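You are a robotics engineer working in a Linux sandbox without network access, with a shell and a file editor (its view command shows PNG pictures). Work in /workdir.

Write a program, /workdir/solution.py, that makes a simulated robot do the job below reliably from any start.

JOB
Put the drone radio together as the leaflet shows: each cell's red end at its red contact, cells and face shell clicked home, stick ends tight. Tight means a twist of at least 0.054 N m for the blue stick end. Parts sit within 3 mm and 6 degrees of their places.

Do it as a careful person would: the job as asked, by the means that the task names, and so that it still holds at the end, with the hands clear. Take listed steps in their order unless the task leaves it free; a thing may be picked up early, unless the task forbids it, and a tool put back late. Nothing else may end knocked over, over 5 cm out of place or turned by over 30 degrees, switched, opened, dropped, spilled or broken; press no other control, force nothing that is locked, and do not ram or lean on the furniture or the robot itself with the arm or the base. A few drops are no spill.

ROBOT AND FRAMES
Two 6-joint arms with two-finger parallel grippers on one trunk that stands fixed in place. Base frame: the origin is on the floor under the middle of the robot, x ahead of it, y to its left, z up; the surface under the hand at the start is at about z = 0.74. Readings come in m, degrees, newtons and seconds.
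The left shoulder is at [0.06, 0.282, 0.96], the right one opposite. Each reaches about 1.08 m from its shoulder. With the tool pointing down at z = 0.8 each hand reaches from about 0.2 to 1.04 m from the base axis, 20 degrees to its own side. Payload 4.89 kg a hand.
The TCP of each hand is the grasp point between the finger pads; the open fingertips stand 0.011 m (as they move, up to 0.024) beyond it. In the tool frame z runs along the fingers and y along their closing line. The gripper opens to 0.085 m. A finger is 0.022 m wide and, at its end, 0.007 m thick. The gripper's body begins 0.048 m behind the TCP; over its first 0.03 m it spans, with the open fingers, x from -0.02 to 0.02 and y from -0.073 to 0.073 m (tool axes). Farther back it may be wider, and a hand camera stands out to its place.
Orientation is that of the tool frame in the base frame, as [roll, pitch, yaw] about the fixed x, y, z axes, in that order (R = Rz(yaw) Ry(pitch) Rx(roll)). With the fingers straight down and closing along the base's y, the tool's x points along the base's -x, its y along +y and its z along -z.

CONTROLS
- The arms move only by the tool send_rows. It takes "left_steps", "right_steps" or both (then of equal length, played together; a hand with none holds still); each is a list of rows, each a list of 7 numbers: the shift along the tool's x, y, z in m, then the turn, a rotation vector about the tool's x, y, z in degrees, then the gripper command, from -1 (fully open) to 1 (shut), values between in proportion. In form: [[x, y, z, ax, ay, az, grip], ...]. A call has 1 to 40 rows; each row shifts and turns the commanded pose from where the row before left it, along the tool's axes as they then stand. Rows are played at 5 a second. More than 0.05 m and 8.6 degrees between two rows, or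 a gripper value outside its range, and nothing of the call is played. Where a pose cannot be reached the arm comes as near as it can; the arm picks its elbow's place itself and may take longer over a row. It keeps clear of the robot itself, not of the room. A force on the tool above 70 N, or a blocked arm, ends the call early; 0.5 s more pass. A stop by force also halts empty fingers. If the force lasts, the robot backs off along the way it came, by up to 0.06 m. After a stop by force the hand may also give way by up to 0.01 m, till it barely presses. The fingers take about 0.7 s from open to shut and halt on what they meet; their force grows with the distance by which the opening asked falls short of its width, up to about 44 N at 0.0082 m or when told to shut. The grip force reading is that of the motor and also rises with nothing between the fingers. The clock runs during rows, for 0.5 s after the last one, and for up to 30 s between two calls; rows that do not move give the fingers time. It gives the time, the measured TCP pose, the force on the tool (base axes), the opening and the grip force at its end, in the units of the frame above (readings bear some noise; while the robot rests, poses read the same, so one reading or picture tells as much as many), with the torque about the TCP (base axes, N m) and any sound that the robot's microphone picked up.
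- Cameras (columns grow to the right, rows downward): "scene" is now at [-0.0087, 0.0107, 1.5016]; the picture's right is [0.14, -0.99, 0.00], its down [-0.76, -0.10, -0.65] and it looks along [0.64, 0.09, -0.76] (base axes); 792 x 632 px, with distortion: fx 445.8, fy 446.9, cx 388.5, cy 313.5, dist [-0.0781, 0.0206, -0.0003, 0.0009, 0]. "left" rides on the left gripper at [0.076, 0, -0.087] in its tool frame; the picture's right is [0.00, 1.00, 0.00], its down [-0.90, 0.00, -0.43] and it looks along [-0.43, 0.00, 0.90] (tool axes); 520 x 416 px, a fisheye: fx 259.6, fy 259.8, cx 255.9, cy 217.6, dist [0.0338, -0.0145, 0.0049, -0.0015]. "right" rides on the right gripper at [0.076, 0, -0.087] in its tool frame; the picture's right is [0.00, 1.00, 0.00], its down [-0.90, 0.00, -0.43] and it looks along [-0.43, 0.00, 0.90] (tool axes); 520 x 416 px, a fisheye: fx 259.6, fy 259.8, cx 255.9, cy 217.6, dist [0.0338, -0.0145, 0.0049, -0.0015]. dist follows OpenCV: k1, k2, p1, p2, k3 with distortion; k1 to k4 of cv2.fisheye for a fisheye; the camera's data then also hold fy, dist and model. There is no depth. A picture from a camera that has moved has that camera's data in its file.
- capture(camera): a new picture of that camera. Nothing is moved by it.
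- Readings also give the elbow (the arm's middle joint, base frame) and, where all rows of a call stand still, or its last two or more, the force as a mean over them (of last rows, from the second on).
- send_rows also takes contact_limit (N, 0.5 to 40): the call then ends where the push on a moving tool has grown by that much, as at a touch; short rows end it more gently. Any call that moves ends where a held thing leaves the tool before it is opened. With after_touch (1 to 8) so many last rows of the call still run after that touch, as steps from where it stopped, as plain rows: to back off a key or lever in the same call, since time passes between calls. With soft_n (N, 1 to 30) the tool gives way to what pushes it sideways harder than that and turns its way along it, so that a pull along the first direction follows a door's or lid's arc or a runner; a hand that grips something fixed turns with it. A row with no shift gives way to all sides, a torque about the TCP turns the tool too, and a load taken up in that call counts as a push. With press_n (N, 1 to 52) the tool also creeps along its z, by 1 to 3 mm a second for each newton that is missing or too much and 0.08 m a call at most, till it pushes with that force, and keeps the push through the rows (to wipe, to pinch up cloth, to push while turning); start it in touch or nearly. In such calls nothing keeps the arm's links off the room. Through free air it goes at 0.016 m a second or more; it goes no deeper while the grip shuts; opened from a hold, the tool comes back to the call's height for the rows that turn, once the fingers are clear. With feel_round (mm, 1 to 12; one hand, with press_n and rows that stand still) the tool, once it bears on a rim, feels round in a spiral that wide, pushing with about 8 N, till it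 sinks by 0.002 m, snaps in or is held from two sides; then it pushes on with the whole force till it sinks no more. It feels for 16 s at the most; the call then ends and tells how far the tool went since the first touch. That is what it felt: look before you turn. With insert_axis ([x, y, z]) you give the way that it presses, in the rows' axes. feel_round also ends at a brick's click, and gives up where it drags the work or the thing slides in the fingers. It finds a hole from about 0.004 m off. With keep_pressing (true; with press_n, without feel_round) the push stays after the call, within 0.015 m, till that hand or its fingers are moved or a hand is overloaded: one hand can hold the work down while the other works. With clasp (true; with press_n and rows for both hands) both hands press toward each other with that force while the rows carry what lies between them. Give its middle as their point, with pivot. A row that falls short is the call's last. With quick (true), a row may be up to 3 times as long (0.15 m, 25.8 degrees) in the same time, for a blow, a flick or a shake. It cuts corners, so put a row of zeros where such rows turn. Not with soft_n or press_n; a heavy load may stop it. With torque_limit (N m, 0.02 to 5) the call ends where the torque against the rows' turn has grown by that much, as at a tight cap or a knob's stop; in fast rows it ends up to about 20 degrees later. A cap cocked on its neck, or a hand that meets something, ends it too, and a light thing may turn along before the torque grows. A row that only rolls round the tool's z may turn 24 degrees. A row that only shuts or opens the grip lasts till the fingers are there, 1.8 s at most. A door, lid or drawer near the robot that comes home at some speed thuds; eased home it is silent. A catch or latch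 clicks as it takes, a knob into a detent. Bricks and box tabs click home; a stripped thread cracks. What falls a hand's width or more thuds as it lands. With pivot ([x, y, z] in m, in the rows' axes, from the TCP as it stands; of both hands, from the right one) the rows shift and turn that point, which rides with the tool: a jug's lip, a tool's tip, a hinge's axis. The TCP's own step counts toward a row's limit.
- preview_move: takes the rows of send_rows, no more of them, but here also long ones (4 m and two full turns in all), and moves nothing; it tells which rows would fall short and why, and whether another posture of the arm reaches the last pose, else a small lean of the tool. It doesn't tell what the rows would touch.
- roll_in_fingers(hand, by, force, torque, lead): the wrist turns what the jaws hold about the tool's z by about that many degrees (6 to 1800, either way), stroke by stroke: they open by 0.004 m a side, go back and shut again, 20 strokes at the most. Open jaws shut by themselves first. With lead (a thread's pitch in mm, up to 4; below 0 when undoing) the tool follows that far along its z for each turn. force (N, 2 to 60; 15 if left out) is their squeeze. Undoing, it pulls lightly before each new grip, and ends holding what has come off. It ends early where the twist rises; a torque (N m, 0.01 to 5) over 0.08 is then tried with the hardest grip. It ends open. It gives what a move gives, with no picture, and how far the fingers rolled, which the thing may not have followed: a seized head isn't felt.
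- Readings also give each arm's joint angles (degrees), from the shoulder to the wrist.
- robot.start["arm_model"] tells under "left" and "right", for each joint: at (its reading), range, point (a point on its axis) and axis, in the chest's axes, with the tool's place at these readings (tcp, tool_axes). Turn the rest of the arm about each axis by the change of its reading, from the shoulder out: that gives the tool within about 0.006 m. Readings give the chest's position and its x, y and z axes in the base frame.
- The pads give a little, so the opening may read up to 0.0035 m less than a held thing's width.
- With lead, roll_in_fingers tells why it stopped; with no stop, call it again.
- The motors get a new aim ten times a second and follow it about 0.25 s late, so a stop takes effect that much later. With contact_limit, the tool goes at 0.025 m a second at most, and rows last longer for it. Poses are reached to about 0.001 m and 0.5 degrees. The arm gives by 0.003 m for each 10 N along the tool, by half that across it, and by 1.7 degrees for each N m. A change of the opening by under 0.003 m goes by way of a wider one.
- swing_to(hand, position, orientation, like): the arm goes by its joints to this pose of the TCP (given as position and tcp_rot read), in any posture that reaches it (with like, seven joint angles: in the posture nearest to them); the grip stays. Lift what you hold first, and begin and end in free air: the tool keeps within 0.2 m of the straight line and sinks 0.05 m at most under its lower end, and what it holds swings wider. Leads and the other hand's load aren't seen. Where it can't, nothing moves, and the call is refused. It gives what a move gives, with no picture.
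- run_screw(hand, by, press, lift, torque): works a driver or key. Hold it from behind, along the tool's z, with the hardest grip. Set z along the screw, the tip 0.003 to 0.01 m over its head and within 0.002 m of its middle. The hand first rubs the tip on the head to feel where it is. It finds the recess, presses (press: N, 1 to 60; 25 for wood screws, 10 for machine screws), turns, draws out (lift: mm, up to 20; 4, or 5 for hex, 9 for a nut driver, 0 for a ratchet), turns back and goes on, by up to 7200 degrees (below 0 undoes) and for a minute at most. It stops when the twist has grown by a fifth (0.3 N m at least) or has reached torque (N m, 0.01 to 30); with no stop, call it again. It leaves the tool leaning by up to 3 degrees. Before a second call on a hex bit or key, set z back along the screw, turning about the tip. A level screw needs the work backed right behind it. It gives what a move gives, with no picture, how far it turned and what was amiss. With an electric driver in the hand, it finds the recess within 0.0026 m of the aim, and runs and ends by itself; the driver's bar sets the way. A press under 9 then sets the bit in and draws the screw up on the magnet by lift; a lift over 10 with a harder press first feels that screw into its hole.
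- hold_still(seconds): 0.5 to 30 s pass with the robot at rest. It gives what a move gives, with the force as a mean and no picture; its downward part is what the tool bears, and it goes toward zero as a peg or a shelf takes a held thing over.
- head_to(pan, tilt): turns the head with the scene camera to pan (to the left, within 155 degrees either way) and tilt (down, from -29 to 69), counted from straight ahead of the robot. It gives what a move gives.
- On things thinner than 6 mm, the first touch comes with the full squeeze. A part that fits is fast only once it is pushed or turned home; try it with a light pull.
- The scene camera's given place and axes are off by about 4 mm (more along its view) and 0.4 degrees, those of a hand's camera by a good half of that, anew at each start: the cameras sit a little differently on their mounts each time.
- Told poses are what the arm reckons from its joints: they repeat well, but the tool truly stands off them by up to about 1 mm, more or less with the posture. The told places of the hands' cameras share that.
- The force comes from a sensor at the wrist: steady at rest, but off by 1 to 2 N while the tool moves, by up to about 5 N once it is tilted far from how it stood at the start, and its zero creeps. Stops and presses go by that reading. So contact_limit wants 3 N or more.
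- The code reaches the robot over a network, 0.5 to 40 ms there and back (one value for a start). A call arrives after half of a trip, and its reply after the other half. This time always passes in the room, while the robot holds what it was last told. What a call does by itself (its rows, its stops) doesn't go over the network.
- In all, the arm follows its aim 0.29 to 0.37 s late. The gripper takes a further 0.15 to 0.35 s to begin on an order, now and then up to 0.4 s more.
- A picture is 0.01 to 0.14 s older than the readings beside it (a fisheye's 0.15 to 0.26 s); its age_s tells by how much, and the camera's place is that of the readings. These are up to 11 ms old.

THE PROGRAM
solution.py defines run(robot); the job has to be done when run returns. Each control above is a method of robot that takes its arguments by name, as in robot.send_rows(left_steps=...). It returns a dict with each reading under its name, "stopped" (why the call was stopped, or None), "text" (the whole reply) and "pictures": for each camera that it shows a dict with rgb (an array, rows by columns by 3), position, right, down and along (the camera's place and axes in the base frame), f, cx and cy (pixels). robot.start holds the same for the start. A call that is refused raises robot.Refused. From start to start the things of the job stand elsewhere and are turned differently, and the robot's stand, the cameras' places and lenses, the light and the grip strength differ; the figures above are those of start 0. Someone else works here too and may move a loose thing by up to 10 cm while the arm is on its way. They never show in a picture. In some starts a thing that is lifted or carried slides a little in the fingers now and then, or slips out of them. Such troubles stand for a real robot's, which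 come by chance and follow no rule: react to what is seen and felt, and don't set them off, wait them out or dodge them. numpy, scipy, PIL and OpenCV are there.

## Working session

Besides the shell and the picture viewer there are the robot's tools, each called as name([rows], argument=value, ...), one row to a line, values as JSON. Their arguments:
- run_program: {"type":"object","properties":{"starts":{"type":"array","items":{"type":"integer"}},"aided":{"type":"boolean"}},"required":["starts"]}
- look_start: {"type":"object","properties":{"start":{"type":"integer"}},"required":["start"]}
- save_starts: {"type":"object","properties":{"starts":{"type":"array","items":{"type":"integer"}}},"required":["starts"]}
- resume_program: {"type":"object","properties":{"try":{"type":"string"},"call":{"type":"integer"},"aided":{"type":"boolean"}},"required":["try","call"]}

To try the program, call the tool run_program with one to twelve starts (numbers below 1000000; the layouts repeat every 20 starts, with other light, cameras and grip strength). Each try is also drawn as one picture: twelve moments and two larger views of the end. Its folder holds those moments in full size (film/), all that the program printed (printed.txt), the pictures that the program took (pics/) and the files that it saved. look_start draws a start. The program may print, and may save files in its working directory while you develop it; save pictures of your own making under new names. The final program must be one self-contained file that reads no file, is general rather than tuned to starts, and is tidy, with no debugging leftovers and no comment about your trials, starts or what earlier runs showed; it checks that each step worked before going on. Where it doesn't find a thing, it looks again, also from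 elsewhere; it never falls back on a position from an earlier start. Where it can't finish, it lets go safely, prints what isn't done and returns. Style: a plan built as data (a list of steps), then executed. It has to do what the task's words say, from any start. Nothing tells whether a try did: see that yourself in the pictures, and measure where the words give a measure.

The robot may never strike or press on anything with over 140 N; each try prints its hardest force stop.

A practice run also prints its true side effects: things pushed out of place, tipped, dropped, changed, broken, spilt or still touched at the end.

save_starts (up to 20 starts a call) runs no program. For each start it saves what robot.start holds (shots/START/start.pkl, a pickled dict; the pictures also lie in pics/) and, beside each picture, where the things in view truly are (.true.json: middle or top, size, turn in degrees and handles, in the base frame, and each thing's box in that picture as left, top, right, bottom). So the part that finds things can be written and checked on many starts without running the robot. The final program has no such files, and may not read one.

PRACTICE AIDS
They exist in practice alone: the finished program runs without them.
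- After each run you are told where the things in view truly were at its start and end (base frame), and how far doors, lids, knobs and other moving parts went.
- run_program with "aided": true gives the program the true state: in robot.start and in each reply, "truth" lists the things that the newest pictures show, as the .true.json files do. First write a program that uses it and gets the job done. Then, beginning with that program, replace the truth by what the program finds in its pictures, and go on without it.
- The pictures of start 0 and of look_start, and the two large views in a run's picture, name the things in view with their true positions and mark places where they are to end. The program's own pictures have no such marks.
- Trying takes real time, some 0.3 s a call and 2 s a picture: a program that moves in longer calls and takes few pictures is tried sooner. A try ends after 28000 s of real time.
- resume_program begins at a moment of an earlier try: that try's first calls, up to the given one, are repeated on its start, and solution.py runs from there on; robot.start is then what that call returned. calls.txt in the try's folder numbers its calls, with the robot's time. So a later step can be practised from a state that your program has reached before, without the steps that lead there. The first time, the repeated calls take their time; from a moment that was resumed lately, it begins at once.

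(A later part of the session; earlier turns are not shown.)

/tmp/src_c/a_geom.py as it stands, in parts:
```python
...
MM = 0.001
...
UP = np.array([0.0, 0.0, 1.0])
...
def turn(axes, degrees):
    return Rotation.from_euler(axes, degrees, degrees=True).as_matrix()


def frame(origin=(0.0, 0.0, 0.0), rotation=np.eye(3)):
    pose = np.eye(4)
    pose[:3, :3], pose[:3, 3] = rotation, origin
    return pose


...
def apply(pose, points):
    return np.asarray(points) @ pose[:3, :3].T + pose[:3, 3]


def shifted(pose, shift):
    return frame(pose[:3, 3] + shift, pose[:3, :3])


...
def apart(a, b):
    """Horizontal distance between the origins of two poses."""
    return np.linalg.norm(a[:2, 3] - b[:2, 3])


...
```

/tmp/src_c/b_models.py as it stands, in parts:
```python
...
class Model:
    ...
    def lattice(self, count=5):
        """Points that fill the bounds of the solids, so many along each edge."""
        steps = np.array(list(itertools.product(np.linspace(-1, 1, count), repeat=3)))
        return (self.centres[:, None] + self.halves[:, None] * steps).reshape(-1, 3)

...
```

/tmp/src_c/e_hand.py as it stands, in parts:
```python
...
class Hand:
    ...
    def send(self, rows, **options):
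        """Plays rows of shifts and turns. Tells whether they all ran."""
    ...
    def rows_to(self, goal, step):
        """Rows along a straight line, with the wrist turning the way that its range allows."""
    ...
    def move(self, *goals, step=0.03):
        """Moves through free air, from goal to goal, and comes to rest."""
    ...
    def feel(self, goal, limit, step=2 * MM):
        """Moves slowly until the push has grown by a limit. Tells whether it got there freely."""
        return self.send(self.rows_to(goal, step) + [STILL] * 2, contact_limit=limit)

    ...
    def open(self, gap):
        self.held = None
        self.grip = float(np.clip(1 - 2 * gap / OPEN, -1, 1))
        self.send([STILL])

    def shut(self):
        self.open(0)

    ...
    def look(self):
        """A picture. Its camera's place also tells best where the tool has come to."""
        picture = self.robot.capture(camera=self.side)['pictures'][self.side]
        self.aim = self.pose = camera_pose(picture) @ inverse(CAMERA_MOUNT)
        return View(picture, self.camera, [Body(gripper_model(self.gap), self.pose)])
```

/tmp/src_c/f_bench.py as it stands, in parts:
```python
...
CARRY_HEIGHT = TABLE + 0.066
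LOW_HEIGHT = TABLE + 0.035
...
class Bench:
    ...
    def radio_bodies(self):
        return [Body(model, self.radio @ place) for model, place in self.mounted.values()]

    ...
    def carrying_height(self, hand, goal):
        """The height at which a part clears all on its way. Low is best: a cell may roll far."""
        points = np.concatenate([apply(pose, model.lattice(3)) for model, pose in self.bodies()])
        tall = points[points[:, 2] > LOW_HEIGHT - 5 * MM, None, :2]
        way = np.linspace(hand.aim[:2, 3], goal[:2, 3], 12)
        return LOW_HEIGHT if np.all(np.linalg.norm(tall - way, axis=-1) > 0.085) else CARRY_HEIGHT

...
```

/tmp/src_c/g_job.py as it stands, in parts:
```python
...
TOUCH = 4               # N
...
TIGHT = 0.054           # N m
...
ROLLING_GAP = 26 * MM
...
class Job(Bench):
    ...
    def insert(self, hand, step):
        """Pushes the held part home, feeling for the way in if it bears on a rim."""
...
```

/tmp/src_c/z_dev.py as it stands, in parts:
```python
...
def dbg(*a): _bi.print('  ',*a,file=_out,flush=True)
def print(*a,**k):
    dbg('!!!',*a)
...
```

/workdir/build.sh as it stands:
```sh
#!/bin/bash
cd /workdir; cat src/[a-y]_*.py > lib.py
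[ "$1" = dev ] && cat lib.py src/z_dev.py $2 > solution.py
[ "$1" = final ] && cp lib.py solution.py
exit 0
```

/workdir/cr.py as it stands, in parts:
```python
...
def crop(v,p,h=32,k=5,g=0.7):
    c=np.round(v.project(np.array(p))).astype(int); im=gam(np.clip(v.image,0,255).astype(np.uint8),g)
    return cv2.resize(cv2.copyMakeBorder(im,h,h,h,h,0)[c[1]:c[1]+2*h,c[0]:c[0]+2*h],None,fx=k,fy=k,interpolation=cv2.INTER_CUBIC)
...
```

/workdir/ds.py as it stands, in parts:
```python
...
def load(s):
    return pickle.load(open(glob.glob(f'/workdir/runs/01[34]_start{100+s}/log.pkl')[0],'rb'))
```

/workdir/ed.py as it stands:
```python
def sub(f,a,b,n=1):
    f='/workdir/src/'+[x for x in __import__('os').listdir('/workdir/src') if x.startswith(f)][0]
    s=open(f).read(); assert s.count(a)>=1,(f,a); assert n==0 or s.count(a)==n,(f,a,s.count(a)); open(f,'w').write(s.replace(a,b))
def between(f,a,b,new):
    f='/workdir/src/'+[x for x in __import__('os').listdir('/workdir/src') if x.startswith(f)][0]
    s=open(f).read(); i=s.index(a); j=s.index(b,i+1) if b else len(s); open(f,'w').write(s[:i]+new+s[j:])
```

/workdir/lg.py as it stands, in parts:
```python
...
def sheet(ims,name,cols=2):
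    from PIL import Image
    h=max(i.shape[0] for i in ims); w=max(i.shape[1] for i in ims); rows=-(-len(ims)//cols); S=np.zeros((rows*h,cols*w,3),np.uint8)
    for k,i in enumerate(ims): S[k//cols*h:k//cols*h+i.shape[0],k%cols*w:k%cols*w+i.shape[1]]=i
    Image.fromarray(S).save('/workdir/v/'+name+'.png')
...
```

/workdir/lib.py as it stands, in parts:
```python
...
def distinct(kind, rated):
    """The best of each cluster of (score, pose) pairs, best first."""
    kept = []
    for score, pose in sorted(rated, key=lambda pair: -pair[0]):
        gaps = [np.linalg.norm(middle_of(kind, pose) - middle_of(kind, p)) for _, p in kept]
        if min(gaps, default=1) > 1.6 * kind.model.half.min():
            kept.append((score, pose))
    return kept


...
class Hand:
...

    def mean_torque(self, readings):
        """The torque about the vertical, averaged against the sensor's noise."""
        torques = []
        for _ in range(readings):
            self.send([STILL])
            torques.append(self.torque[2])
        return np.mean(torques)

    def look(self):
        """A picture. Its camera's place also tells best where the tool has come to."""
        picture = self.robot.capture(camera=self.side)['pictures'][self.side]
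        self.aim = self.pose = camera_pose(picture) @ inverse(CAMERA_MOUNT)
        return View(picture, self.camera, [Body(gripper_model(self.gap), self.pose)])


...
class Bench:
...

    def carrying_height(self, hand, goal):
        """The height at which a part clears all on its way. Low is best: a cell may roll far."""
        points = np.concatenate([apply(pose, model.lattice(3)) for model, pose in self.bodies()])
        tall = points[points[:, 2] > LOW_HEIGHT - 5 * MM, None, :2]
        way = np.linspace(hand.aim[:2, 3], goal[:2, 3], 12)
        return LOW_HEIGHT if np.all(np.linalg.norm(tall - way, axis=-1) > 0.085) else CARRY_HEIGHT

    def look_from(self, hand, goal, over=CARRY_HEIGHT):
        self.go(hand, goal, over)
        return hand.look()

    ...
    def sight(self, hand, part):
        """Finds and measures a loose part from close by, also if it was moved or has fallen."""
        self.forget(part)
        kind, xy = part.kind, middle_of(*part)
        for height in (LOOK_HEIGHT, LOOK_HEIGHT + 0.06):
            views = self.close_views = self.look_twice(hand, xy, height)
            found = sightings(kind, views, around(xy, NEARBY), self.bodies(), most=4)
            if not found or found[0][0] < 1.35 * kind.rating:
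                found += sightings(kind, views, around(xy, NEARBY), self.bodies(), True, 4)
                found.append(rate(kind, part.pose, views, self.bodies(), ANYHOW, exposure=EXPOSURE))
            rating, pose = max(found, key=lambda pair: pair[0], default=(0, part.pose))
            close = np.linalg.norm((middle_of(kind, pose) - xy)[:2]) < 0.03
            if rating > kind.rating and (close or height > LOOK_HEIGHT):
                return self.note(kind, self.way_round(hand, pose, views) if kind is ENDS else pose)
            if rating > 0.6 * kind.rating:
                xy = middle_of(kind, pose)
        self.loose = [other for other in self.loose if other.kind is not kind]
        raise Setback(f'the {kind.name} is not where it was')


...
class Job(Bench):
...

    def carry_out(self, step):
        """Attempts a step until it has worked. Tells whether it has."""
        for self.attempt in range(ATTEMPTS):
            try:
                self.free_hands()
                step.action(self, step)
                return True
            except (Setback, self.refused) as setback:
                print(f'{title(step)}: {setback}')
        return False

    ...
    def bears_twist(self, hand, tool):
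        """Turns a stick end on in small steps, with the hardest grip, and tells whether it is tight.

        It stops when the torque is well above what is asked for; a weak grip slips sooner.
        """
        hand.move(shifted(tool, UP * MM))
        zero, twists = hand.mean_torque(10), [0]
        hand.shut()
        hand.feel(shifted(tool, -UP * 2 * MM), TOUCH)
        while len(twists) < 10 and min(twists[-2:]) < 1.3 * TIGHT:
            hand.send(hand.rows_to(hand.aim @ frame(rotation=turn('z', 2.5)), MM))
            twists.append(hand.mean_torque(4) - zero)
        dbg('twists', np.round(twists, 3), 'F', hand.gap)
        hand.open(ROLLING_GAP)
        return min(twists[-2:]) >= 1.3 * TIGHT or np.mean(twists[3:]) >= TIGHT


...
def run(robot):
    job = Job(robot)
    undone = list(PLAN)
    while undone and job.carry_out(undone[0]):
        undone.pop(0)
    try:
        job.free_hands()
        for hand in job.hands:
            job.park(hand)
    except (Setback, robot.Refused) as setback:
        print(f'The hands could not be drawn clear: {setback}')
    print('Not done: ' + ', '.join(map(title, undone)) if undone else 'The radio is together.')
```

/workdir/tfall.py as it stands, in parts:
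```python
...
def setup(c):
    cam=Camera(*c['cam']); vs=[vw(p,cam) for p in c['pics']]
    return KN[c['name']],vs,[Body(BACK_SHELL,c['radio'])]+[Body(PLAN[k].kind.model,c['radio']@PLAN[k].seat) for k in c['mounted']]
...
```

```bash
cd /workdir && grep -l twists runs/027_*/out.txt | xargs grep -c twists; grep -n 'twists' runs/027_start207/out.txt; awk '/tighten/{f=1} f' runs/027_start207/out.txt | grep -v '^   T\|mean_torque' | grep 'tighten\|twists' | cut -c1-260 | head -70
```

```text
runs/027_start139/out.txt:2
runs/027_start150/out.txt:2
runs/027_start207/out.txt:4
runs/027_start212/out.txt:2
runs/027_start214/out.txt:2
runs/027_start215/out.txt:2
runs/027_start216/out.txt:2
runs/027_start218/out.txt:2
693:   twists [0.    0.045 0.063 0.058 0.09  0.062 0.05  0.055 0.078 0.068] F 0.014
854:   twists [0.    0.046 0.044 0.046 0.024 0.054 0.048 0.061 0.034 0.024] F 0.014
918:   twists [0.    0.06  0.034 0.052 0.07  0.045 0.054 0.037 0.032 0.045] F 0.014
982:   twists [0.    0.052 0.065 0.062 0.048 0.062 0.055 0.068 0.052 0.042] F 0.014
#368 t747 open<tighten<carry_out [1] l p[605.9,181.0,838.9] r[-179.9,-0.1,-180.0] F[0.99,-0.07,-0.08] Tz-0.02 g25.5/0 
#369 t750 feel<tighten<carry_out [9,4] l p[606.0,180.8,808.7] r[-179.9,-0.1,-180.0] F[0.85,-0.24,0.08] Tz-0.01 g25.5/0 
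#370 t801 tighten<carry_out<run roll_in_fingers['left',720,0.7,15,0.05] l p[605.0,180.7,808.7] r[-180.0,0.4,-179.3] F[0.58,-0.17,-0.36] Tz-0.01 g21.6/0 fingers rolled: 720.0 | strokes: 6
#371 t802 open<tighten<carry_out [1] l p[605.0,180.7,808.7] r[-180.0,0.4,-179.3] F[0.7,-0.23,-0.29] Tz-0.01 g26.5/0 
#372 t804 move<tighten<carry_out [5] l p[605.2,180.7,810.4] r[-179.9,0.1,179.8] F[0.48,-0.11,-0.78] Tz-0.01 g26.5/0 
#373 t805 feel<tighten<carry_out [3,4] l p[605.0,180.6,808.5] r[-179.9,0.1,179.8] F[0.44,-0.13,-0.24] Tz-0.03 g26.5/0 
#374 t864 tighten<carry_out<run roll_in_fingers['left',720,0.7,15,0.05] l p[604.8,180.9,807.0] r[-179.3,0.3,-174.6] F[0.34,-0.3,-0.43] Tz-0.01 g21.6/0 fingers rolled: 700.0 | strokes: 7 | stopped: the twist at the wrist rose to the torque asked for
#375 t865 open<tighten<carry_out [1] l p[604.8,180.9,807.0] r[-179.3,0.3,-174.6] F[0.58,-0.32,-0.5] Tz-0.02 g26.5/0 
#376 t867 move<tighten<carry_out [5] l p[605.9,180.1,811.2] r[-179.8,0.2,-180.0] F[0.43,-0.4,-0.27] Tz-0.01 g26.5/0 
#377 t868 move<bears_twist<tighten [5] l p[606.0,179.9,810.2] r[-179.8,0.2,-180.0] F[0.39,-0.4,-0.45] Tz-0.01 g26.5/0 
#389 t880 feel<bears_twist<tighten [4,4] l p[606.1,180.0,810.0] r[179.7,0.2,-180.0] F[0.7,-0.1,-0.1] Tz-0.03 g14.0/20 stopped in row 3 (left hand): TOUCH
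#390 t881 bears_twist<tighten<carry_out [1] l p[606.0,180.1,810.1] r[179.7,0.2,177.8] F[-0.2,0.4,-0.3] Tz0.05 g14.0/20 
#395 t885 bears_twist<tighten<carry_out [1] l p[606.1,180.1,810.1] r[179.7,0.2,175.3] F[0.2,0.0,-0.1] Tz0.06 g14.0/20 
#400 t890 bears_twist<tighten<carry_out [1] l p[606.1,180.1,810.1] r[179.7,0.2,172.8] F[0.0,-0.2,-0.6] Tz0.06 g14.0/20 
#405 t894 bears_twist<tighten<carry_out [1] l p[606.0,180.1,810.1] r[179.7,0.2,170.3] F[0.6,0.2,-0.5] Tz0.09 g14.0/20 
#410 t899 bears_twist<tighten<carry_out [1] l p[606.0,180.1,810.0] r[179.7,0.2,167.7] F[0.3,-0.2,-0.4] Tz0.06 g14.0/20 
#415 t903 bears_twist<tighten<carry_out [1] l p[606.0,180.1,810.0] r[179.8,0.2,165.2] F[0.5,-0.1,-0.2] Tz0.05 g14.0/19 
#420 t908 bears_twist<tighten<carry_out [1] l p[606.0,180.1,809.9] r[179.8,0.2,162.7] F[0.4,-0.6,-1.1] Tz0.04 g14.0/20 
#425 t912 bears_twist<tighten<carry_out [1] l p[606.0,180.1,809.9] r[179.8,0.2,160.1] F[0.0,-0.2,-1.3] Tz0.07 g14.0/21 
#430 t917 bears_twist<tighten<carry_out [1] l p[606.0,180.1,809.9] r[179.8,0.2,157.6] F[0.1,0.2,-0.9] Tz0.04 g14.0/20 
   twists [0.    0.045 0.063 0.058 0.09  0.062 0.05  0.055 0.078 0.068] F 0.014
#435 t923 open<bears_twist<tighten [1] l p[606.0,180.1,809.9] r[179.8,0.2,157.6] F[0.27,0.53,-0.97] Tz-0.01 g25.5/0 
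#436 t925 move<let_go<tighten [7] l p[605.8,180.3,844.5] r[179.8,0.2,157.6] F[-0.19,0.35,-1.0] Tz-0.03 g25.5/0 
#437 t926 open<let_go<tighten [1] l p[605.8,180.4,844.5] r[179.8,0.2,157.6] F[-0.01,0.38,-0.95] Tz-0.02 g85.1/0 
#487 t1011 open<tighten<carry_out [1] l p[610.0,277.0,838.9] r[180.0,-0.1,179.9] F[-0.02,-0.41,-0.51] Tz0.0 g25.5/0 
#488 t1014 feel<tighten<carry_out [8,4] l p[609.7,276.9,809.4] r[180.0,-0.1,179.9] F[-0.43,-0.2,0.09] Tz-0.01 g25.5/0 
#489 t1066 tighten<carry_out<run roll_in_fingers['left',720,0.7,15,0.05] l p[609.9,276.6,808.7] r[-179.9,-0.3,179.9] F[0.6,-0.52,-0.22] Tz-0.03 g21.6/0 fingers rolled: 720.0 | strokes: 6
#490 t1067 open<tighten<carry_out [1] l p[609.9,276.6,808.7] r[-179.9,-0.3,179.9] F[0.64,-0.62,-0.59] Tz-0.03 g25.5/0 
#491 t1069 move<tighten<carry_out [5] l p[608.7,276.6,810.8] r[-179.9,-0.3,179.9] F[0.7,-0.35,-0.18] Tz0.0 g25.5/0 
#492 t1070 feel<tighten<carry_out [3,4] l p[609.5,276.6,809.2] r[-180.0,0.2,179.9] F[0.31,0.19,0.08] Tz0.0 g25.5/0 
#493 t1130 tighten<carry_out<run roll_in_fingers['left',720,0.7,15,0.05] l p[609.4,276.6,809.4] r[-179.3,0.3,-173.1] F[-0.23,-0.61,0.17] Tz0.0 g21.6/0 fingers rolled: 691.0 | strokes: 7 | stopped: the twist at the wrist rose to the torque asked for
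#494 t1131 open<tighten<carry_out [1] l p[609.4,276.6,809.4] r[-179.3,0.3,-173.1] F[-0.11,-0.61,0.15] Tz0.0 g25.5/0 
#495 t1133 move<tighten<carry_out [5] l p[609.4,276.5,810.4] r[-179.9,0.2,179.9] F[-0.16,-0.54,-0.23] Tz-0.02 g25.5/0 
#496 t1135 move<bears_twist<tighten [5] l p[609.4,276.5,810.4] r[-179.9,0.2,179.9] F[-0.21,-0.47,-0.37] Tz-0.01 g25.5/0 
#508 t1146 feel<bears_twist<tighten [4,4] l p[609.5,276.7,809.6] r[-179.9,0.2,179.9] F[-0.87,-0.17,3.98] Tz-0.02 g14.0/20 stopped in row 4 (left hand): TOUCH
#509 t1147 bears_twist<tighten<carry_out [1] l p[609.5,276.7,809.6] r[-179.9,0.2,177.4] F[0.3,-0.3,0.1] Tz0.07 g14.0/20 
#514 t1152 bears_twist<tighten<carry_out [1] l p[609.5,276.7,809.6] r[-179.9,0.2,175.0] F[0.9,-0.4,-0.1] Tz0.07 g14.0/20 
#519 t1156 bears_twist<tighten<carry_out [1] l p[609.5,276.7,809.6] r[-179.9,0.2,172.5] F[-0.3,-0.5,0.6] Tz0.06 g14.0/20 
#524 t1161 bears_twist<tighten<carry_out [1] l p[609.6,276.7,809.6] r[-179.9,0.2,169.9] F[0.0,-0.6,0.7] Tz0.04 g14.0/20 
#529 t1165 bears_twist<tighten<carry_out [1] l p[609.6,276.7,809.6] r[-179.9,0.2,167.5] F[-0.4,-0.8,0.7] Tz0.07 g14.0/19 
#534 t1170 bears_twist<tighten<carry_out [1] l p[609.6,276.7,809.6] r[180.0,0.2,164.9] F[0.2,-0.3,0.1] Tz0.08 g14.0/20 
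#539 t1174 bears_twist<tighten<carry_out [1] l p[609.7,276.7,809.6] r[-180.0,0.3,162.4] F[-0.3,-0.4,0.1] Tz0.07 g14.0/20 
#544 t1179 bears_twist<tighten<carry_out [1] l p[609.7,276.7,809.5] r[180.0,0.3,160.0] F[0.3,0.0,0.4] Tz0.05 g14.0/20 
#549 t1183 bears_twist<tighten<carry_out [1] l p[609.7,276.7,809.5] r[180.0,0.3,157.3] F[0.1,-0.5,0.1] Tz0.04 g14.0/20 
   twists [0.    0.046 0.044 0.046 0.024 0.054 0.048 0.061 0.034 0.024] F 0.014
#554 t1188 open<bears_twist<tighten [1] l p[609.7,276.7,809.6] r[180.0,0.3,157.3] F[0.16,-0.76,0.03] Tz0.0 g26.5/0 
#555 t1190 feel<tighten<carry_out [5,4] l p[609.7,276.6,809.0] r[180.0,0.3,179.8] F[-0.04,-0.71,0.05] Tz-0.01 g26.5/0 
#556 t1203 tighten<carry_out<run roll_in_fingers['left',720,0.7,15,0.05] l p[609.7,276.5,809.1] r[180.0,0.3,175.1] F[-0.2,-0.54,0.13] Tz0.02 g21.6/0 fingers rolled: 1.0 | strokes: 2 | stopped: the twist at the wrist rose to the torque asked for
#557 t1204 open<tighten<carry_out [1] l p[609.7,276.5,809.1] r[180.0,0.3,175.1] F[-0.16,-0.62,0.22] Tz0.04 g25.5/0 
#558 t1205 move<tighten<carry_out [5] l p[609.6,276.5,810.8] r[-179.9,0.2,-179.8] F[-0.33,-0.39,0.28] Tz0.0 g25.5/0 
#559 t1207 move<bears_twist<tighten [5] l p[609.8,276.6,809.9] r[-179.9,0.2,-179.8] F[-0.21,-0.64,0.3] Tz-0.01 g25.5/0 
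#571 t1219 feel<bears_twist<tighten [4,4] l p[609.8,276.6,809.9] r[-179.9,0.2,-179.8] F[-0.2,-0.7,1.0] Tz0.01 g14.0/20 stopped in row 3 (left hand): TOUCH
#572 t1220 bears_twist<tighten<carry_out [1] l p[609.8,276.6,809.9] r[-179.9,0.2,177.7] F[-0.1,-0.8,-0.1] Tz0.07 g14.0/20 
#577 t1224 bears_twist<tighten<carry_out [1] l p[609.8,276.6,809.9] r[-180.0,0.2,175.2] F[-0.2,-0.2,0.3] Tz0.06 g14.0/20 
#582 t1229 bears_twist<tighten<carry_out [1] l p[609.8,276.6,809.9] r[180.0,0.2,172.9] F[0.0,-0.4,0.8] Tz0.07 g14.0/20 
#587 t1233 bears_twist<tighten<carry_out [1] l p[609.9,276.6,809.9] r[-180.0,0.2,170.5] F[-0.1,-0.7,0.2] Tz0.09 g14.0/20 
#592 t1238 bears_twist<tighten<carry_out [1] l p[609.9,276.6,809.9] r[180.0,0.2,167.9] F[0.4,-0.2,0.4] Tz0.06 g14.0/20 
#597 t1242 bears_twist<tighten<carry_out [1] l p[609.9,276.6,809.9] r[180.0,0.3,165.3] F[0.4,-0.2,0.3] Tz0.05 g14.0/20 
#602 t1247 bears_twist<tighten<carry_out [1] l p[610.0,276.6,809.9] r[-180.0,0.3,162.8] F[0.2,-0.3,0.0] Tz0.05 g14.0/20 
#607 t1251 bears_twist<tighten<carry_out [1] l p[610.0,276.6,809.8] r[180.0,0.3,160.4] F[-0.7,-0.4,0.0] Tz0.05 g14.0/19 
#612 t1256 bears_twist<tighten<carry_out [1] l p[610.0,276.6,809.8] r[180.0,0.3,157.8] F[-0.1,-0.5,0.2] Tz0.07 g14.0/20 
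   twists [0.    0.06  0.034 0.052 0.07  0.045 0.054 0.037 0.032 0.045] F 0.014
#617 t1261 open<bears_twist<tighten [1] l p[610.0,276.6,809.9] r[180.0,0.3,157.8] F[0.16,-0.22,0.07] Tz0.0 g26.5/0 
#618 t1262 feel<tighten<carry_out [5,4] l p[610.2,276.4,809.0] r[-180.0,0.3,-180.0] F[-0.06,-0.82,0.23] Tz0.01 g26.5/0 
#619 t1275 tighten<carry_out<run roll_in_fingers['left',720,0.7,15,0.05] l p[610.3,276.3,809.0] r[-180.0,0.3,175.2] F[-0.17,-0.67,0.35] Tz-0.01 g21.6/0 fingers rolled: 1.0 | strokes: 2 | stopped: the twist at the wrist rose to the torque asked for
#620 t1276 open<tighten<carry_out [1] l p[610.3,276.3,809.0] r[-180.0,0.3,175.2] F[-0.15,-0.81,0.49] Tz0.0 g25.5/0 
#621 t1278 move<tighten<carry_out [5] l p[609.2,277.0,810.7] r[-179.9,0.0,-179.9] F[-0.02,-0.62,-0.11] Tz-0.01 g25.5/0 
#622 t1279 move<bears_twist<tighten [5] l p[609.1,276.9,810.1] r[-179.9,0.0,-179.9] F[-0.01,-0.39,0.08] Tz0.02 g25.5/0 
#634 t1291 feel<bears_twist<tighten [4,4] l p[609.1,276.7,810.0] r[-179.9,0.0,-179.9] F[-0.2,-1.1,1.6] Tz-0.02 g14.0/20 stopped in row 3 (left hand): TOUCH
#635 t1292 bears_twist<tighten<carry_out [1] l p[609.2,276.6,810.0] r[-179.9,0.0,177.5] F[0.4,-0.6,0.7] Tz0.07 g14.0/20 
```

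```bash
cd /workdir && cat > /tmp/tw.py <<'E'
import re,sys,glob,numpy as np
for d in sorted(sum([glob.glob(f'/workdir/runs/{p}*') for p in sys.argv[1:]],[])):
    L=open(d+'/out.txt').read().split('\n'); z=[];seq=[];g=0
    for l in L:
        m=re.search(r'Tz(\S+) g([\d.]+)/(\d+)',l)
        if m and re.match(r'#\d+ t\d+ mean_torque<bears',l):
            (seq[-1] if seq else z).append(float(m[1]))
        elif m and re.match(r'#\d+ t\d+ bears_twist',l): seq.append([float(m[1])]); g=m[3]
        elif 'twists' in l:
            a=np.array(seq); 
            if len(z): print(d[-3:],'grip',g,'zero %.3f'%np.mean(z),'n',len(a),np.round(a[1:].mean(0)-np.mean(z),3),'sd %.3f'%np.std(z))
            z=[];seq=[]
E
python /tmp/tw.py 027; grep -h 'bears_twist<tighten' runs/02[0-7]*/out.txt | grep -o 'g1[34]\.[0-9]/[0-9]*' | cut -d/ -f2 | sort -n | uniq -c | tr '\n' ' '
```

```text
139 grip 28 zero 0.002 n 5 [0.096 0.09  0.078 0.08  0.073] sd 0.004
139 grip 28 zero 0.002 n 3 [0.103 0.083 0.088 0.073 0.073] sd 0.006
150 grip 45 zero -0.003 n 4 [0.086 0.08  0.076 0.073 0.066] sd 0.008
150 grip 45 zero 0.001 n 6 [0.097 0.085 0.083 0.079 0.073] sd 0.008
207 grip 20 zero -0.015 n 9 [0.074 0.07  0.065 0.066 0.06 ] sd 0.008
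207 grip 20 zero 0.004 n 9 [0.056 0.052 0.045 0.04  0.03 ] sd 0.007
207 grip 20 zero 0.003 n 9 [0.06  0.054 0.046 0.044 0.04 ] sd 0.008
207 grip 20 zero 0.005 n 9 [0.074 0.065 0.059 0.054 0.05 ] sd 0.007
212 grip 31 zero 0.003 n 2 [0.127 0.097 0.097 0.097 0.087] sd 0.009
212 grip 31 zero -0.002 n 2 [0.092 0.092 0.092 0.082 0.072] sd 0.006
214 grip 44 zero 0.007 n 3 [0.093 0.098 0.093 0.088 0.078] sd 0.005
214 grip 44 zero 0.001 n 2 [0.089 0.089 0.079 0.079 0.079] sd 0.005
215 grip 39 zero -0.009 n 2 [0.109 0.099 0.099 0.099 0.089] sd 0.003
215 grip 38 zero -0.012 n 4 [0.095 0.082 0.079 0.069 0.069] sd 0.006
216 grip 31 zero -0.017 n 2 [0.097 0.087 0.087 0.077 0.077] sd 0.008
216 grip 30 zero -0.016 n 2 [0.096 0.096 0.086 0.076 0.076] sd 0.005
218 grip 44 zero 0.012 n 2 [0.088 0.108 0.088 0.078 0.078] sd 0.004
218 grip 44 zero 0.033 n 3 [0.092 0.077 0.072 0.077 0.067] sd 0.005
     40 19     297 20      10 21      47 22      11 23     109 24      68 25      80 26     144 27      81 28      41 29      18 30      60 31      77 32     218 33      33 34       7 36      31 37      35 38      88 39     198 40      10 41     112 42      63 43      88 44      44 45 
```

```bash
cd /workdir && python - <<'E'
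import pickle
st,log=pickle.load(open('runs/027_start207/log.pkl','rb'))
for name,k,q in log[::-1]:
    if name=='capture':
        for t in q['truth']: print({a:b for a,b in t.items() if a!='box'})
        break
for i in (508,509,510): print(log[i][2]['text'][:900]); print()
E
ls runs/027_start207; cat runs/027_start207/printed.txt | tail -5
```

```text
{'name': 'radio back shell', 'centre': [0.596, 0.229, 0.751], 'size': [0.17, 0.139, 0.022], 'yaw': -94.0, 'tilt': 0, 'foot_top_z': [0.74, 0.762]}
{'name': 'stick gimbal', 'centre': [0.605, 0.18, 0.766], 'size': [0.04, 0.04, 0.045], 'yaw': 85.0, 'tilt': 0, 'foot_top_z': [0.744, 0.789]}
{'name': 'stick gimbal', 'centre': [0.611, 0.276, 0.766], 'size': [0.04, 0.04, 0.045], 'yaw': 85.0, 'tilt': 0, 'foot_top_z': [0.744, 0.789]}
{'name': 'lithium cell', 'centre': [0.558, 0.272, 0.757], 'size': [0.065, 0.018, 0.018], 'yaw': -94.0, 'tilt': 134, 'foot_top_z': [0.744, 0.77]}
{'name': 'lithium cell', 'centre': [0.552, 0.192, 0.757], 'size': [0.065, 0.018, 0.018], 'yaw': -94.0, 'tilt': 95, 'foot_top_z': [0.747, 0.767]}
{'name': 'radio face shell', 'centre': [0.586, 0.23, 0.771], 'size': [0.17, 0.118, 0.034], 'yaw': -94.0, 'tilt': 0, 'foot_top_z': [0.754, 0.788]}
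{'name': 'blue stick end', 'centre': [0.605, 0.18, 0.79], 'size': [0.014, 0.014, 0.018], 'yaw': -159.0, 'tilt': 0, 'foot_top_z': [0.781, 0.799]}
{'name': 'blue stick end', 'centre': [0.611, 0.276, 0.79], 'size': [0.014, 0.014, 0.018], 'yaw': 33.0, 'tilt': 0, 'foot_top_z': [0.781, 0.799]}
{'name': 'cell rest', 'centre': [0.456, 0.134, 0.749], 'size': [0.18, 0.028, 0.017], 'yaw': -92.0, 'tilt': 0, 'foot_top_z': [0.74, 0.757]}
{'name': 'radio leaflet', 'centre': [0.83, 0.102, 0.873], 'size': [0.42, 0.193, 0.265], 'yaw': -90.0, 'tilt': 0, 'foot_top_z': [0.74, 1.005]}
{'name': 'peg block', 'centre': [0.57, -0.085, 0.747], 'size': [0.028, 0.08, 0.015], 'yaw': -90.0, 'tilt': 0, 'foot_top_z': [0.74, 0.755]}
{'name': 'purple spacer', 'centre': [0.588, 0.561, 0.763], 'size': [0.011, 0.011, 0.03], 'yaw': -90.0, 'tilt': 0, 'foot_top_z': [0.748, 0.778]}
{'name': 'purple spacer', 'centre': [0.538, 0.561, 0.763], 'size': [0.011, 0.011, 0.03], 'yaw': -90.0, 'tilt': 0, 'foot_top_z': [0.748, 0.778]}
{'name': 'purple spacer', 'centre': [0.638, 0.561, 0.763], 'size': [0.011, 0.011, 0.03], 'yaw': -90.0, 'tilt': 0, 'foot_top_z': [0.748, 0.778]}
{'name': 'purple spacer', 'centre': [0.488, 0.561, 0.763], 'size': [0.011, 0.011, 0.03], 'yaw': -90.0, 'tilt': 0, 'foot_top_z': [0.748, 0.778]}
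{'name': 'peg board', 'centre': [0.588, 0.585, 0.747], 'size': [0.084, 0.24, 0.014], 'yaw': -90.0, 'tilt': 0, 'foot_top_z': [0.74, 0.754]}
time: 1147.2
left_position: [0.6095, 0.2767, 0.8096]
left_tcp_rot: [-179.9, 0.2, 177.4]
left_contact_force: [0.3, -0.3, 0.1]
left_ft_torque: [0.05, -0.01, 0.07]
left_finger_gap: 0.014
left_grasp_force: 19.6
left_joint angles: [0.9, 26.2, 0.0, 111.6, 138.0, 89.9, -1.6]
left_elbow: [0.247, 0.4101, 1.3409]
right_position: [0.3496, -0.5197, 1.0797]
right_tcp_rot: [180.0, 0.0, 180.0]
right_contact_force: [1.1, 0.9, 0.2]
right_ft_torque: [-0.14, 0.15, 0.01]
right_finger_gap: 0.0851
right_grasp_force: 0.0
right_joint angles: [-44.9, -30.6, 0.0, 121.2, 90.6, 90.0, -44.9]
right_elbow: [-0.0881, -0.262, 1.326]
left joints allow a turn about the tool's z of: [170.0, -170.0]
chest position: [0.0001, -0.0001, 0.9597]
chest axes: [[1.0, 0.0, 0.0], [0.0, 1.0, 0.0], [0.0, 0.0, 1.0]]
head pan, tilt: [12.3, 53.1]

time: 1148.1
left_position: [0.6095, 0.2767, 0.8096]
left_tcp_rot: [-179.9, 0.2, 177.4]
left_contact_force: [-0.3, -0.4, 0.0]
left_mean force: [-0.07, -0.46, 0.21]
left_ft_torque: [0.04, -0.05, 0.06]
left_finger_gap: 0.014
left_grasp_force: 19.9
left_joint angles: [0.9, 26.2, 0.0, 111.6, 138.0, 89.9, -1.6]
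left_elbow: [0.247, 0.4101, 1.3409]
right_position: [0.3496, -0.5197, 1.0797]
right_tcp_rot: [180.0, 0.0, 180.0]
right_contact_force: [1.2, 1.1, 0.2]
right_mean force: [1.14, 1.06, 0.2]
right_ft_torque: [-0.16, 0.17, 0.01]
right_finger_gap: 0.0851
right_grasp_force: 0.1
right_joint angles: [-44.9, -30.6, 0.0, 121.2, 90.6, 90.0, -44.9]
right_elbow: [-0.0881, -0.262, 1.326]
left joints allow a turn about the tool's z of: [170.0, -170.0]
chest position: [0.0001, -0.0001, 0.9597]
chest axes: [[1.0, 0.0, 0.0], [0.0, 1.0, 0.0], [0.0, 0.0, 1.0]]
head pan, tilt: [12.3, 53.1]

time: 1149.0
left_position: [0.6095, 0.2767, 0.8096]
left_tcp_rot: [-179.9, 0.2, 177.4]
left_contact_force: [-0.3, -0.6, 0.1]
left_mean force: [-0.01, -0.43, 0.1]
left_ft_torque: [0.05, 0.0, 0.05]
left_finger_gap: 0.014
left_grasp_force: 19.9
left_joint angles: [0.9, 26.2, 0.0, 111.6, 138.0, 89.9, -1.7]
left_elbow: [0.247, 0.4101, 1.3409]
right_position: [0.3496, -0.5197, 1.0797]
right_tcp_rot: [180.0, 0.0, 180.0]
right_contact_force: [1.2, 1.0, 0.2]
right_mean force: [1.1, 1.08, 0.18]
right_ft_torque: [-0.15, 0.18, 0.01]
right_finger_gap: 0.0851
right_grasp_force: 0.1
right_joint angles: [-44.9, -30.6, 0.0, 121.2, 90.6, 90.0, -44.9]
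right_elbow: [-0.0881, -0.262, 1.326]
left joints allow a turn about the tool's z of: [170.0, -170.0]
chest position: [0.0001, -0.0001, 0.9597]
chest axes: [[1.0, 0.0, 0.0], [0.0, 1.0, 0.0], [0.0, 0.0, 1.0]]
head pan, tilt: [12.3, 53.1]

calls.txt
film
film.png
log.pkl
out.txt
pics
printed.txt
solution.py
```

```bash
cd /workdir && cat st.py lg.py | head -70; ls shots | head -30 | tr '\n' ' '; python - <<'E'
import json,glob,numpy as np
for s in sorted(glob.glob('/workdir/shots/*'),key=lambda p:int(p.split('/')[-1]))[:20]:
    f=glob.glob(s+'/**/*scene*.true.json',recursive=True)
    if not f: continue
    T=json.load(open(f[0])); T=T if isinstance(T,list) else T.get('things',T)
    r=[t for t in T if t['name']=='radio back shell'][0]; a=np.radians(r['yaw']); R=np.array([[np.cos(a),np.sin(a)],[-np.sin(a),np.cos(a)]])
    print(s.split('/')[-1],round(r['yaw']),[(t['name'][-6:],np.round(R@(np.array(t['centre'][:2])-r['centre'][:2])*1000).astype(int).tolist()) for t in T if t['name'] in('stick gimbal','blue stick end')])
E
```

```text
import sys,re; sys.path.insert(0,'/workdir')
from lg import *
def stations(n):
    out=[];k=None;radio=None
    for l in open(glob.glob(f'/workdir/runs/{n}*')[-1]+'/out.txt'):
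        if 'open<shut<pick' in l:
            g=float(re.search(r' g([\d.]+)/',l)[1]); k={14:ENDS,40:GIMBALS}.get(round(g/2)*2); H=[]
        elif 'capture left look<look_from<take_stock' in l and k: H.append([int(l.split()[0][1:])])
        elif 'fit measure_radio back 1' in l and k and H:
            m=re.findall(r'\[(.*?)\]',l); H[-1].append(frame(np.array(eval(m[0]))/1000,turn('z',eval(m[1])[0])))
        elif '>>>' in l and k and len(H)==2: out.append((k,l.split()[1],H)); k=None
        elif '!!!' in l: k=None
    return out
def firstradio(n):
    for l in open(glob.glob(f'/workdir/runs/{n}*')[-1]+'/out.txt'):
        if 'fit calibrate' in l:
            m=re.findall(r'\[(.*?)\]',l); return (*np.array(eval(m[0]))[:2]/1000,eval(m[1])[0])
if __name__=='__main__':
  ims=[]
  for n in ('022_start126','022_start129','022_start131','022_start132'):
    L,P,V,cam,R=prep(n,firstradio(n))
    for k,which,H in stations(n):
        if k is not GIMBALS: continue
        mounted=[(BACK_SHELL,I)]+[(s.kind.model,s.seat) for s in PLAN[:2+(which=='second')]]
        t0=frame((0,0,fingertip_depth(0.04)-k.depth+k.pinch),turn('x',180))
        for i,Rr in H:
            v=V[i]; B=[Body(m,Rr@p) for m,p in mounted]; s=''
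            for o in ((),B):
                r,p=rate(k,v.tool@t0,[v],o,(2,.5,2,.5,4,.5),v.tool[:3,:3]); s+='  %.2f %s'%(r,ps(inverse(v.tool)@p@inverse(t0)))
            print(n[-3:],i,s)
            if len(ims)<4: ims.append(draw(v,[Body(k.model,p)],B,k=3,half=85,g=0.55))
  sheet(ims,'a')
from dv import *
import glob
def loadrun(n):
    d=glob.glob(f'/workdir/runs/{n}*')[-1]
    st,L=pickle.load(open(d+'/log.pkl','rb')); gap={'left':0.085,'right':0.085}; P={}
    for i,(name,k,r) in enumerate(L,1):
        for h in gap: gap[h]=r.get(h+'_finger_gap',gap[h])
        if name=='capture':
            p=dict(r['pictures'][k['camera']]); p['rgb']=cv2.imdecode(np.frombuffer(p['rgb'],np.uint8),1); P[i]=(p,gap.get(k['camera']),k['camera'],r.get('truth'))
    return L,P
def vw(e,cam):
    p,gap,side=e[:3]; v=View(p,cam,[Body(gripper_model(gap),camera_pose(p)@inverse(CAMERA_MOUNT))]); v.tool=camera_pose(p)@inverse(CAMERA_MOUNT); return v
def sheet(ims,name,cols=2):
    from PIL import Image
    h=max(i.shape[0] for i in ims); w=max(i.shape[1] for i in ims); rows=-(-len(ims)//cols); S=np.zeros((rows*h,cols*w,3),np.uint8)
    for k,i in enumerate(ims): S[k//cols*h:k//cols*h+i.shape[0],k%cols*w:k%cols*w+i.shape[1]]=i
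    Image.fromarray(S).save('/workdir/v/'+name+'.png')
I=np.eye(4)
def prep(n,guess,first=8):
    L,P=loadrun(n); ids=sorted(P); cam=Camera(); V={i:vw(P[i],cam) for i in ids if P[i][2]=='left'}
    R=frame((guess[0],guess[1],TABLE),turn('z',guess[2])); C=[V[i] for i in ids[first:first+4]]
    f=fit([(BACK_SHELL,I)],R,C,ON_TABLE,calibrate=cam,reaches=(9,9,7,5,4,3,2,2,2))
    return L,P,V,cam,f.pose
0 1 10 11 12 13 14 15 16 17 18 19 2 3 4 5 6 7 8 9 0 -177 [('gimbal', [-3, 317]), ('gimbal', [-36, 115]), ('ck end', [7, 171]), ('ck end', [-71, 180])]
1 -93 [('gimbal', [123, -159]), ('gimbal', [130, -30]), ('ck end', [-61, 115]), ('ck end', [204, 83])]
2 -104 [('gimbal', [295, -82]), ('gimbal', [147, -95]), ('ck end', [317, 16]), ('ck end', [198, 167])]
3 -65 [('gimbal', [112, -211]), ('gimbal', [295, 41]), ('ck end', [143, -102]), ('ck end', [157, -36])]
4 -67 [('gimbal', [55, -170]), ('gimbal', [268, -111]), ('ck end', [131, -258]), ('ck end', [141, -77])]
5 -117 [('gimbal', [177, 169]), ('gimbal', [260, -34]), ('ck end', [202, 64]), ('ck end', [138, 126])]
6 8 [('gimbal', [-205, -154]), ('gimbal', [12, -127]), ('ck end', [-102, -137]), ('ck end', [-143, -210])]
7 -94 [('gimbal', [188, -141]), ('gimbal', [335, -136]), ('ck end', [120, -34]), ('ck end', [215, -26])]
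8 -85 [('gimbal', [306, -27]), ('gimbal', [289, -132]), ('ck end', [161, 15]), ('ck end', [189, -45])]
9 -101 [('gimbal', [261, 57]), ('gimbal', [127, 131]), ('ck end', [122, 36]), ('ck end', [194, 90])]
10 -90 [('gimbal', [148, 9]), ('gimbal', [-26, -238]), ('ck end', [193, -157]), ('ck end', [308, -3])]
11 8 [('gimbal', [-187, -235]), ('gimbal', [-67, -274]), ('ck end', [-17, -127]), ('ck end', [49, -156])]
12 72 [('gimbal', [-182, 119]), ('gimbal', [-162, -140]), ('ck end', [-194, 43]), ('ck end', [-117, -81])]
13 -80 [('gimbal', [169, -192]), ('gimbal', [155, -30]), ('ck end', [292, -99]), ('ck end', [171, 81])]
14 -90 [('gimbal', [130, -156]), ('gimbal', [-211, -115]), ('ck end', [202, -127]), ('ck end', [162, 69])]
15 -96 [('gimbal', [177, -109]), ('gimbal', [251, -80]), ('ck end', [176, -23]), ('ck end', [122, 77])]
16 104 [('gimbal', [-142, 252]), ('gimbal', [-146, 61]), ('ck end', [-327, 66]), ('ck end', [-207, -3])]
17 -135 [('gimbal', [95, 260]), ('gimbal', [273, 126]), ('ck end', [121, 88]), ('ck end', [62, 165])]
18 -91 [('gimbal', [193, -151]), ('gimbal', [168, 80]), ('ck end', [159, -83]), ('ck end', [253, -19])]
19 -83 [('gimbal', [86, -208]), ('gimbal', [257, -114]), ('ck end', [189, -241]), ('ck end', [274, 54])]
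```

```bash
cd /workdir && cat > /tmp/e1.py <<'E'
import sys; sys.path.insert(0,'/workdir')
from ed import *
# 1. filter all candidates
sub('d_','''    kept = []
    for rating, pose in sorted(rated, key=lambda pair: -pair[0]):
        bodies''','''    return unexplained(kind, rated, known)


def unexplained(kind, rated, known):
    """Those (rating, pose) pairs, best first, that lie neither in a known body nor in a better one."""
    kept = []
    for rating, pose in sorted(rated, key=lambda pair: -pair[0]):
        bodies''')
sub('f_','''            rating, pose = max(found, key=lambda pair: pair[0], default=(0, part.pose))
''','''            rating, pose = (unexplained(kind, found, self.bodies()) or [(0, part.pose)])[0]
''')
# 4. far seat first, narrower clearance for what is mounted
between('f_','    def carrying_height','    def look_from','''    def carrying_height(self, hand, goal):
        """The height at which a part clears all on its way. Low is best, in case it should fall."""
        way = np.linspace(hand.aim[:2, 3], goal[:2, 3], 16)
        for bodies, berth in ((self.radio_bodies(), hand.girth() + 0.02), (self.bodies(), 0.085)):
            pass
        return CARRY_HEIGHT

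''')
E
grep -n "overhang\|carrying_height" src/*.py
```

```text
src/e_hand.py:141:    def overhang(self):
src/f_bench.py:73:        hand.travel(goal, over + hand.overhang(), frontier)
src/f_bench.py:75:    def carrying_height(self, hand, goal):
src/g_job.py:230:        over = self.carrying_height(hand, tool)
src/g_job.py:231:        self.take_stock(hand, self.look_from(hand, at_height(tool, over + hand.overhang()), over), True)
src/g_job.py:235:        self.take_stock(hand, self.look_from(hand, tool, self.carrying_height(hand, tool)), not hides_radio)
```

```bash
cd /workdir && cat > /tmp/e1.py <<'E'
import sys; sys.path.insert(0,'/workdir')
from ed import *
sub('d_','''    kept = []
    for rating, pose in sorted(rated, key=lambda pair: -pair[0]):
        bodies''','''    return unexplained(kind, rated, known)


def unexplained(kind, rated, known):
    """Those (rating, pose) pairs, best first, that lie neither in a known body nor in a better one."""
    kept = []
    for rating, pose in sorted(rated, key=lambda pair: -pair[0]):
        bodies''')
sub('f_','''            rating, pose = max(found, key=lambda pair: pair[0], default=(0, part.pose))
''','''            rating, pose = (unexplained(kind, found, self.bodies()) or [(0, part.pose)])[0]
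''')
between('f_','    def carrying_height','    def look_from','''    def carrying_height(self, hand, goal):
        """The height at which a part clears all on its way. Low is best, in case it should fall."""
        points = np.concatenate([apply(pose, model.lattice(3)) for model, pose in self.bodies()])
        tall = points[points[:, 2] > LOW_HEIGHT - 5 * MM, None, :2]
        way = np.linspace(hand.aim[:2, 3], goal[:2, 3], 16)
        load = apply(hand.held.pose, hand.held.kind.model.lattice(2))
        berth = np.linalg.norm(load[:, :2], axis=1).max() + 0.03
        return LOW_HEIGHT if np.all(np.linalg.norm(tall - way, axis=-1) > berth) else CARRY_HEIGHT

''')
between('e_','    def mean_torque','    def look(','''    def twist(self, degrees):
        """Turns the tool about its z and tells the torque about the vertical that it then bears."""
        self.send(self.rows_to(self.aim @ frame(rotation=turn('z', degrees)), MM))
        return self.torque[2]

''')
between('g_','        hand.move(shifted(tool, UP * MM))\n','\n\nStep =','''        hand.move(shifted(tool, UP * MM))
        zero, twists = np.mean([hand.twist(2.5) for _ in range(8)]), [0, 0]
        hand.shut()
        hand.feel(shifted(hand.aim, -UP * 3 * MM), TOUCH)
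        while len(twists) < 15 and np.mean(twists[-3:]) < 1.4 * TIGHT:
            twists.append(hand.twist(2.5) - zero)
        dbg('twists', round(zero, 3), np.round(twists[2:], 3), 'F', hand.gap)
        hand.open(ROLLING_GAP)
        return len(twists) < 15 or np.mean(twists[-10:]) >= TIGHT
''')
sub('g_','''    def carry_out(self, step):''','''    def next_of(self, steps):
        """The first of the steps. Of twins the farther seat comes first: it is then not in the way."""
        kind, action = steps[0].kind, steps[0].action
        twins = [step for step in steps[:2] if step.kind is kind and step.action is action]
        poses = [part.pose for part in self.loose if part.kind is kind]
        return max(twins, key=lambda step: sum(apart(self.radio @ step.seat, pose) for pose in poses))

    def carry_out(self, step):''')
sub('g_',"'first ","'right ",0); sub('g_',"'second ","'left ",0)
sub('g_','''    while undone and job.carry_out(undone[0]):
        undone.pop(0)
''','''    while undone and job.carry_out(step := job.next_of(undone)):
        undone.remove(step)
''')
E
python /tmp/e1.py && ./build.sh && python -c "import lib" && cat dv.py cr.py
```

```text
from lib import *
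import pickle
from vz import show,gam
np.set_printoptions(precision=2,suppress=True,linewidth=200)
NOM=frame((0.0756,0,-0.0872),Rotation.from_matrix(np.column_stack([[0,1,0],[-0.9028,0,-0.430],[-0.430,0,0.9028]])).as_matrix())
def mkview(l,cam):
    p=l['pic']; bl=[]
    if l['cam']!='scene':
        bl=[Body(gripper_model(l['state'][l['cam']+'_finger_gap']),camera_pose(p)@inverse(NOM))]
    return View(p,cam,bl)
def draw(view,bodies,others=(),k=4,half=None,reach=2,g=0.7):
    e=trace(view,bodies,others,reach); uv=view.project(e.points)
    c=np.round(view.project(apply(bodies[0].pose,bodies[0].model.middle))).astype(int)
    h=half or int(np.abs(uv-c).max()+6)
    im=np.clip(view.image,0,255).astype(np.uint8); im=cv2.copyMakeBorder(im,h,h,h,h,0)[c[1]:c[1]+2*h,c[0]:c[0]+2*h]
    im=gam(cv2.resize(im,None,fx=k,fy=k,interpolation=cv2.INTER_CUBIC),g)
    m=misses(view,e)
    for p,w,d in zip(uv,e.weights,m):
        q=np.round((p-c+h+0.5)*k-0.5).astype(int); cv2.circle(im,tuple(map(int,q)),1,(255,255,0) if w>0.5 and abs(d)<0.5 else (255,0,255) if w>0.5 else (0,255,255),-1)
    return im
def ps(T):
    return f"{np.round(T[:3,3]*1000,2)} {np.round(Rotation.from_matrix(T[:3,:3]).as_euler('xyz',degrees=True),2)}"
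import sys,re; sys.path.insert(0,'/workdir')
from st import *
def crop(v,p,h=32,k=5,g=0.7):
    c=np.round(v.project(np.array(p))).astype(int); im=gam(np.clip(v.image,0,255).astype(np.uint8),g)
    return cv2.resize(cv2.copyMakeBorder(im,h,h,h,h,0)[c[1]:c[1]+2*h,c[0]:c[0]+2*h],None,fx=k,fy=k,interpolation=cv2.INTER_CUBIC)
if __name__=='__main__':
  n='025_start139'; L,P,V,cam,R=prep(n,firstradio(n)); ids=[i for i in sorted(V) if 284<i<297]; print(ids)
  ims=[crop(V[i],(0.491,0.057,0.747)) for i in ids[-4:]]
  n='025_start150'; L,P,V,cam,R=prep(n,firstradio(n))
  ims+=[crop(V[i],(0.614,0.188,0.76),h=53,k=3) for i in (231,233,235,237)]
  sheet(ims,'a',4)
```

```bash
cd /workdir && cat > /tmp/v1.py <<'E'
import sys; sys.path.insert(0,'/workdir')
from tfall import *
from cr import crop
C=pickle.load(open('cases2.pkl','rb')); ims=[]
for i in (0,2,25,27,28,46):
    c=C[i]; k,vs,B=setup(c); print(i,c['run'],c['truth']['centre'],c['truth']['tilt'],c['truth']['yaw'])
    ims+=[crop(v,c['truth']['centre'],h=55,k=3,g=0.8) for v in vs]
sheet(ims,'a',4)
E
python /tmp/v1.py
```

```text
0 027_start137 [0.656, 0.064, 0.766] 90 45.0
2 027_start137 [0.656, 0.064, 0.766] 90 45.0
25 027_start213 [0.684, 0.181, 0.763] 140 -154.0
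27 027_start213 [0.684, 0.181, 0.763] 140 -154.0
28 027_start213 [0.691, 0.225, 0.773] 0 -92.0
46 027_start218 [0.751, 0.1, 0.773] 0 -93.0
```

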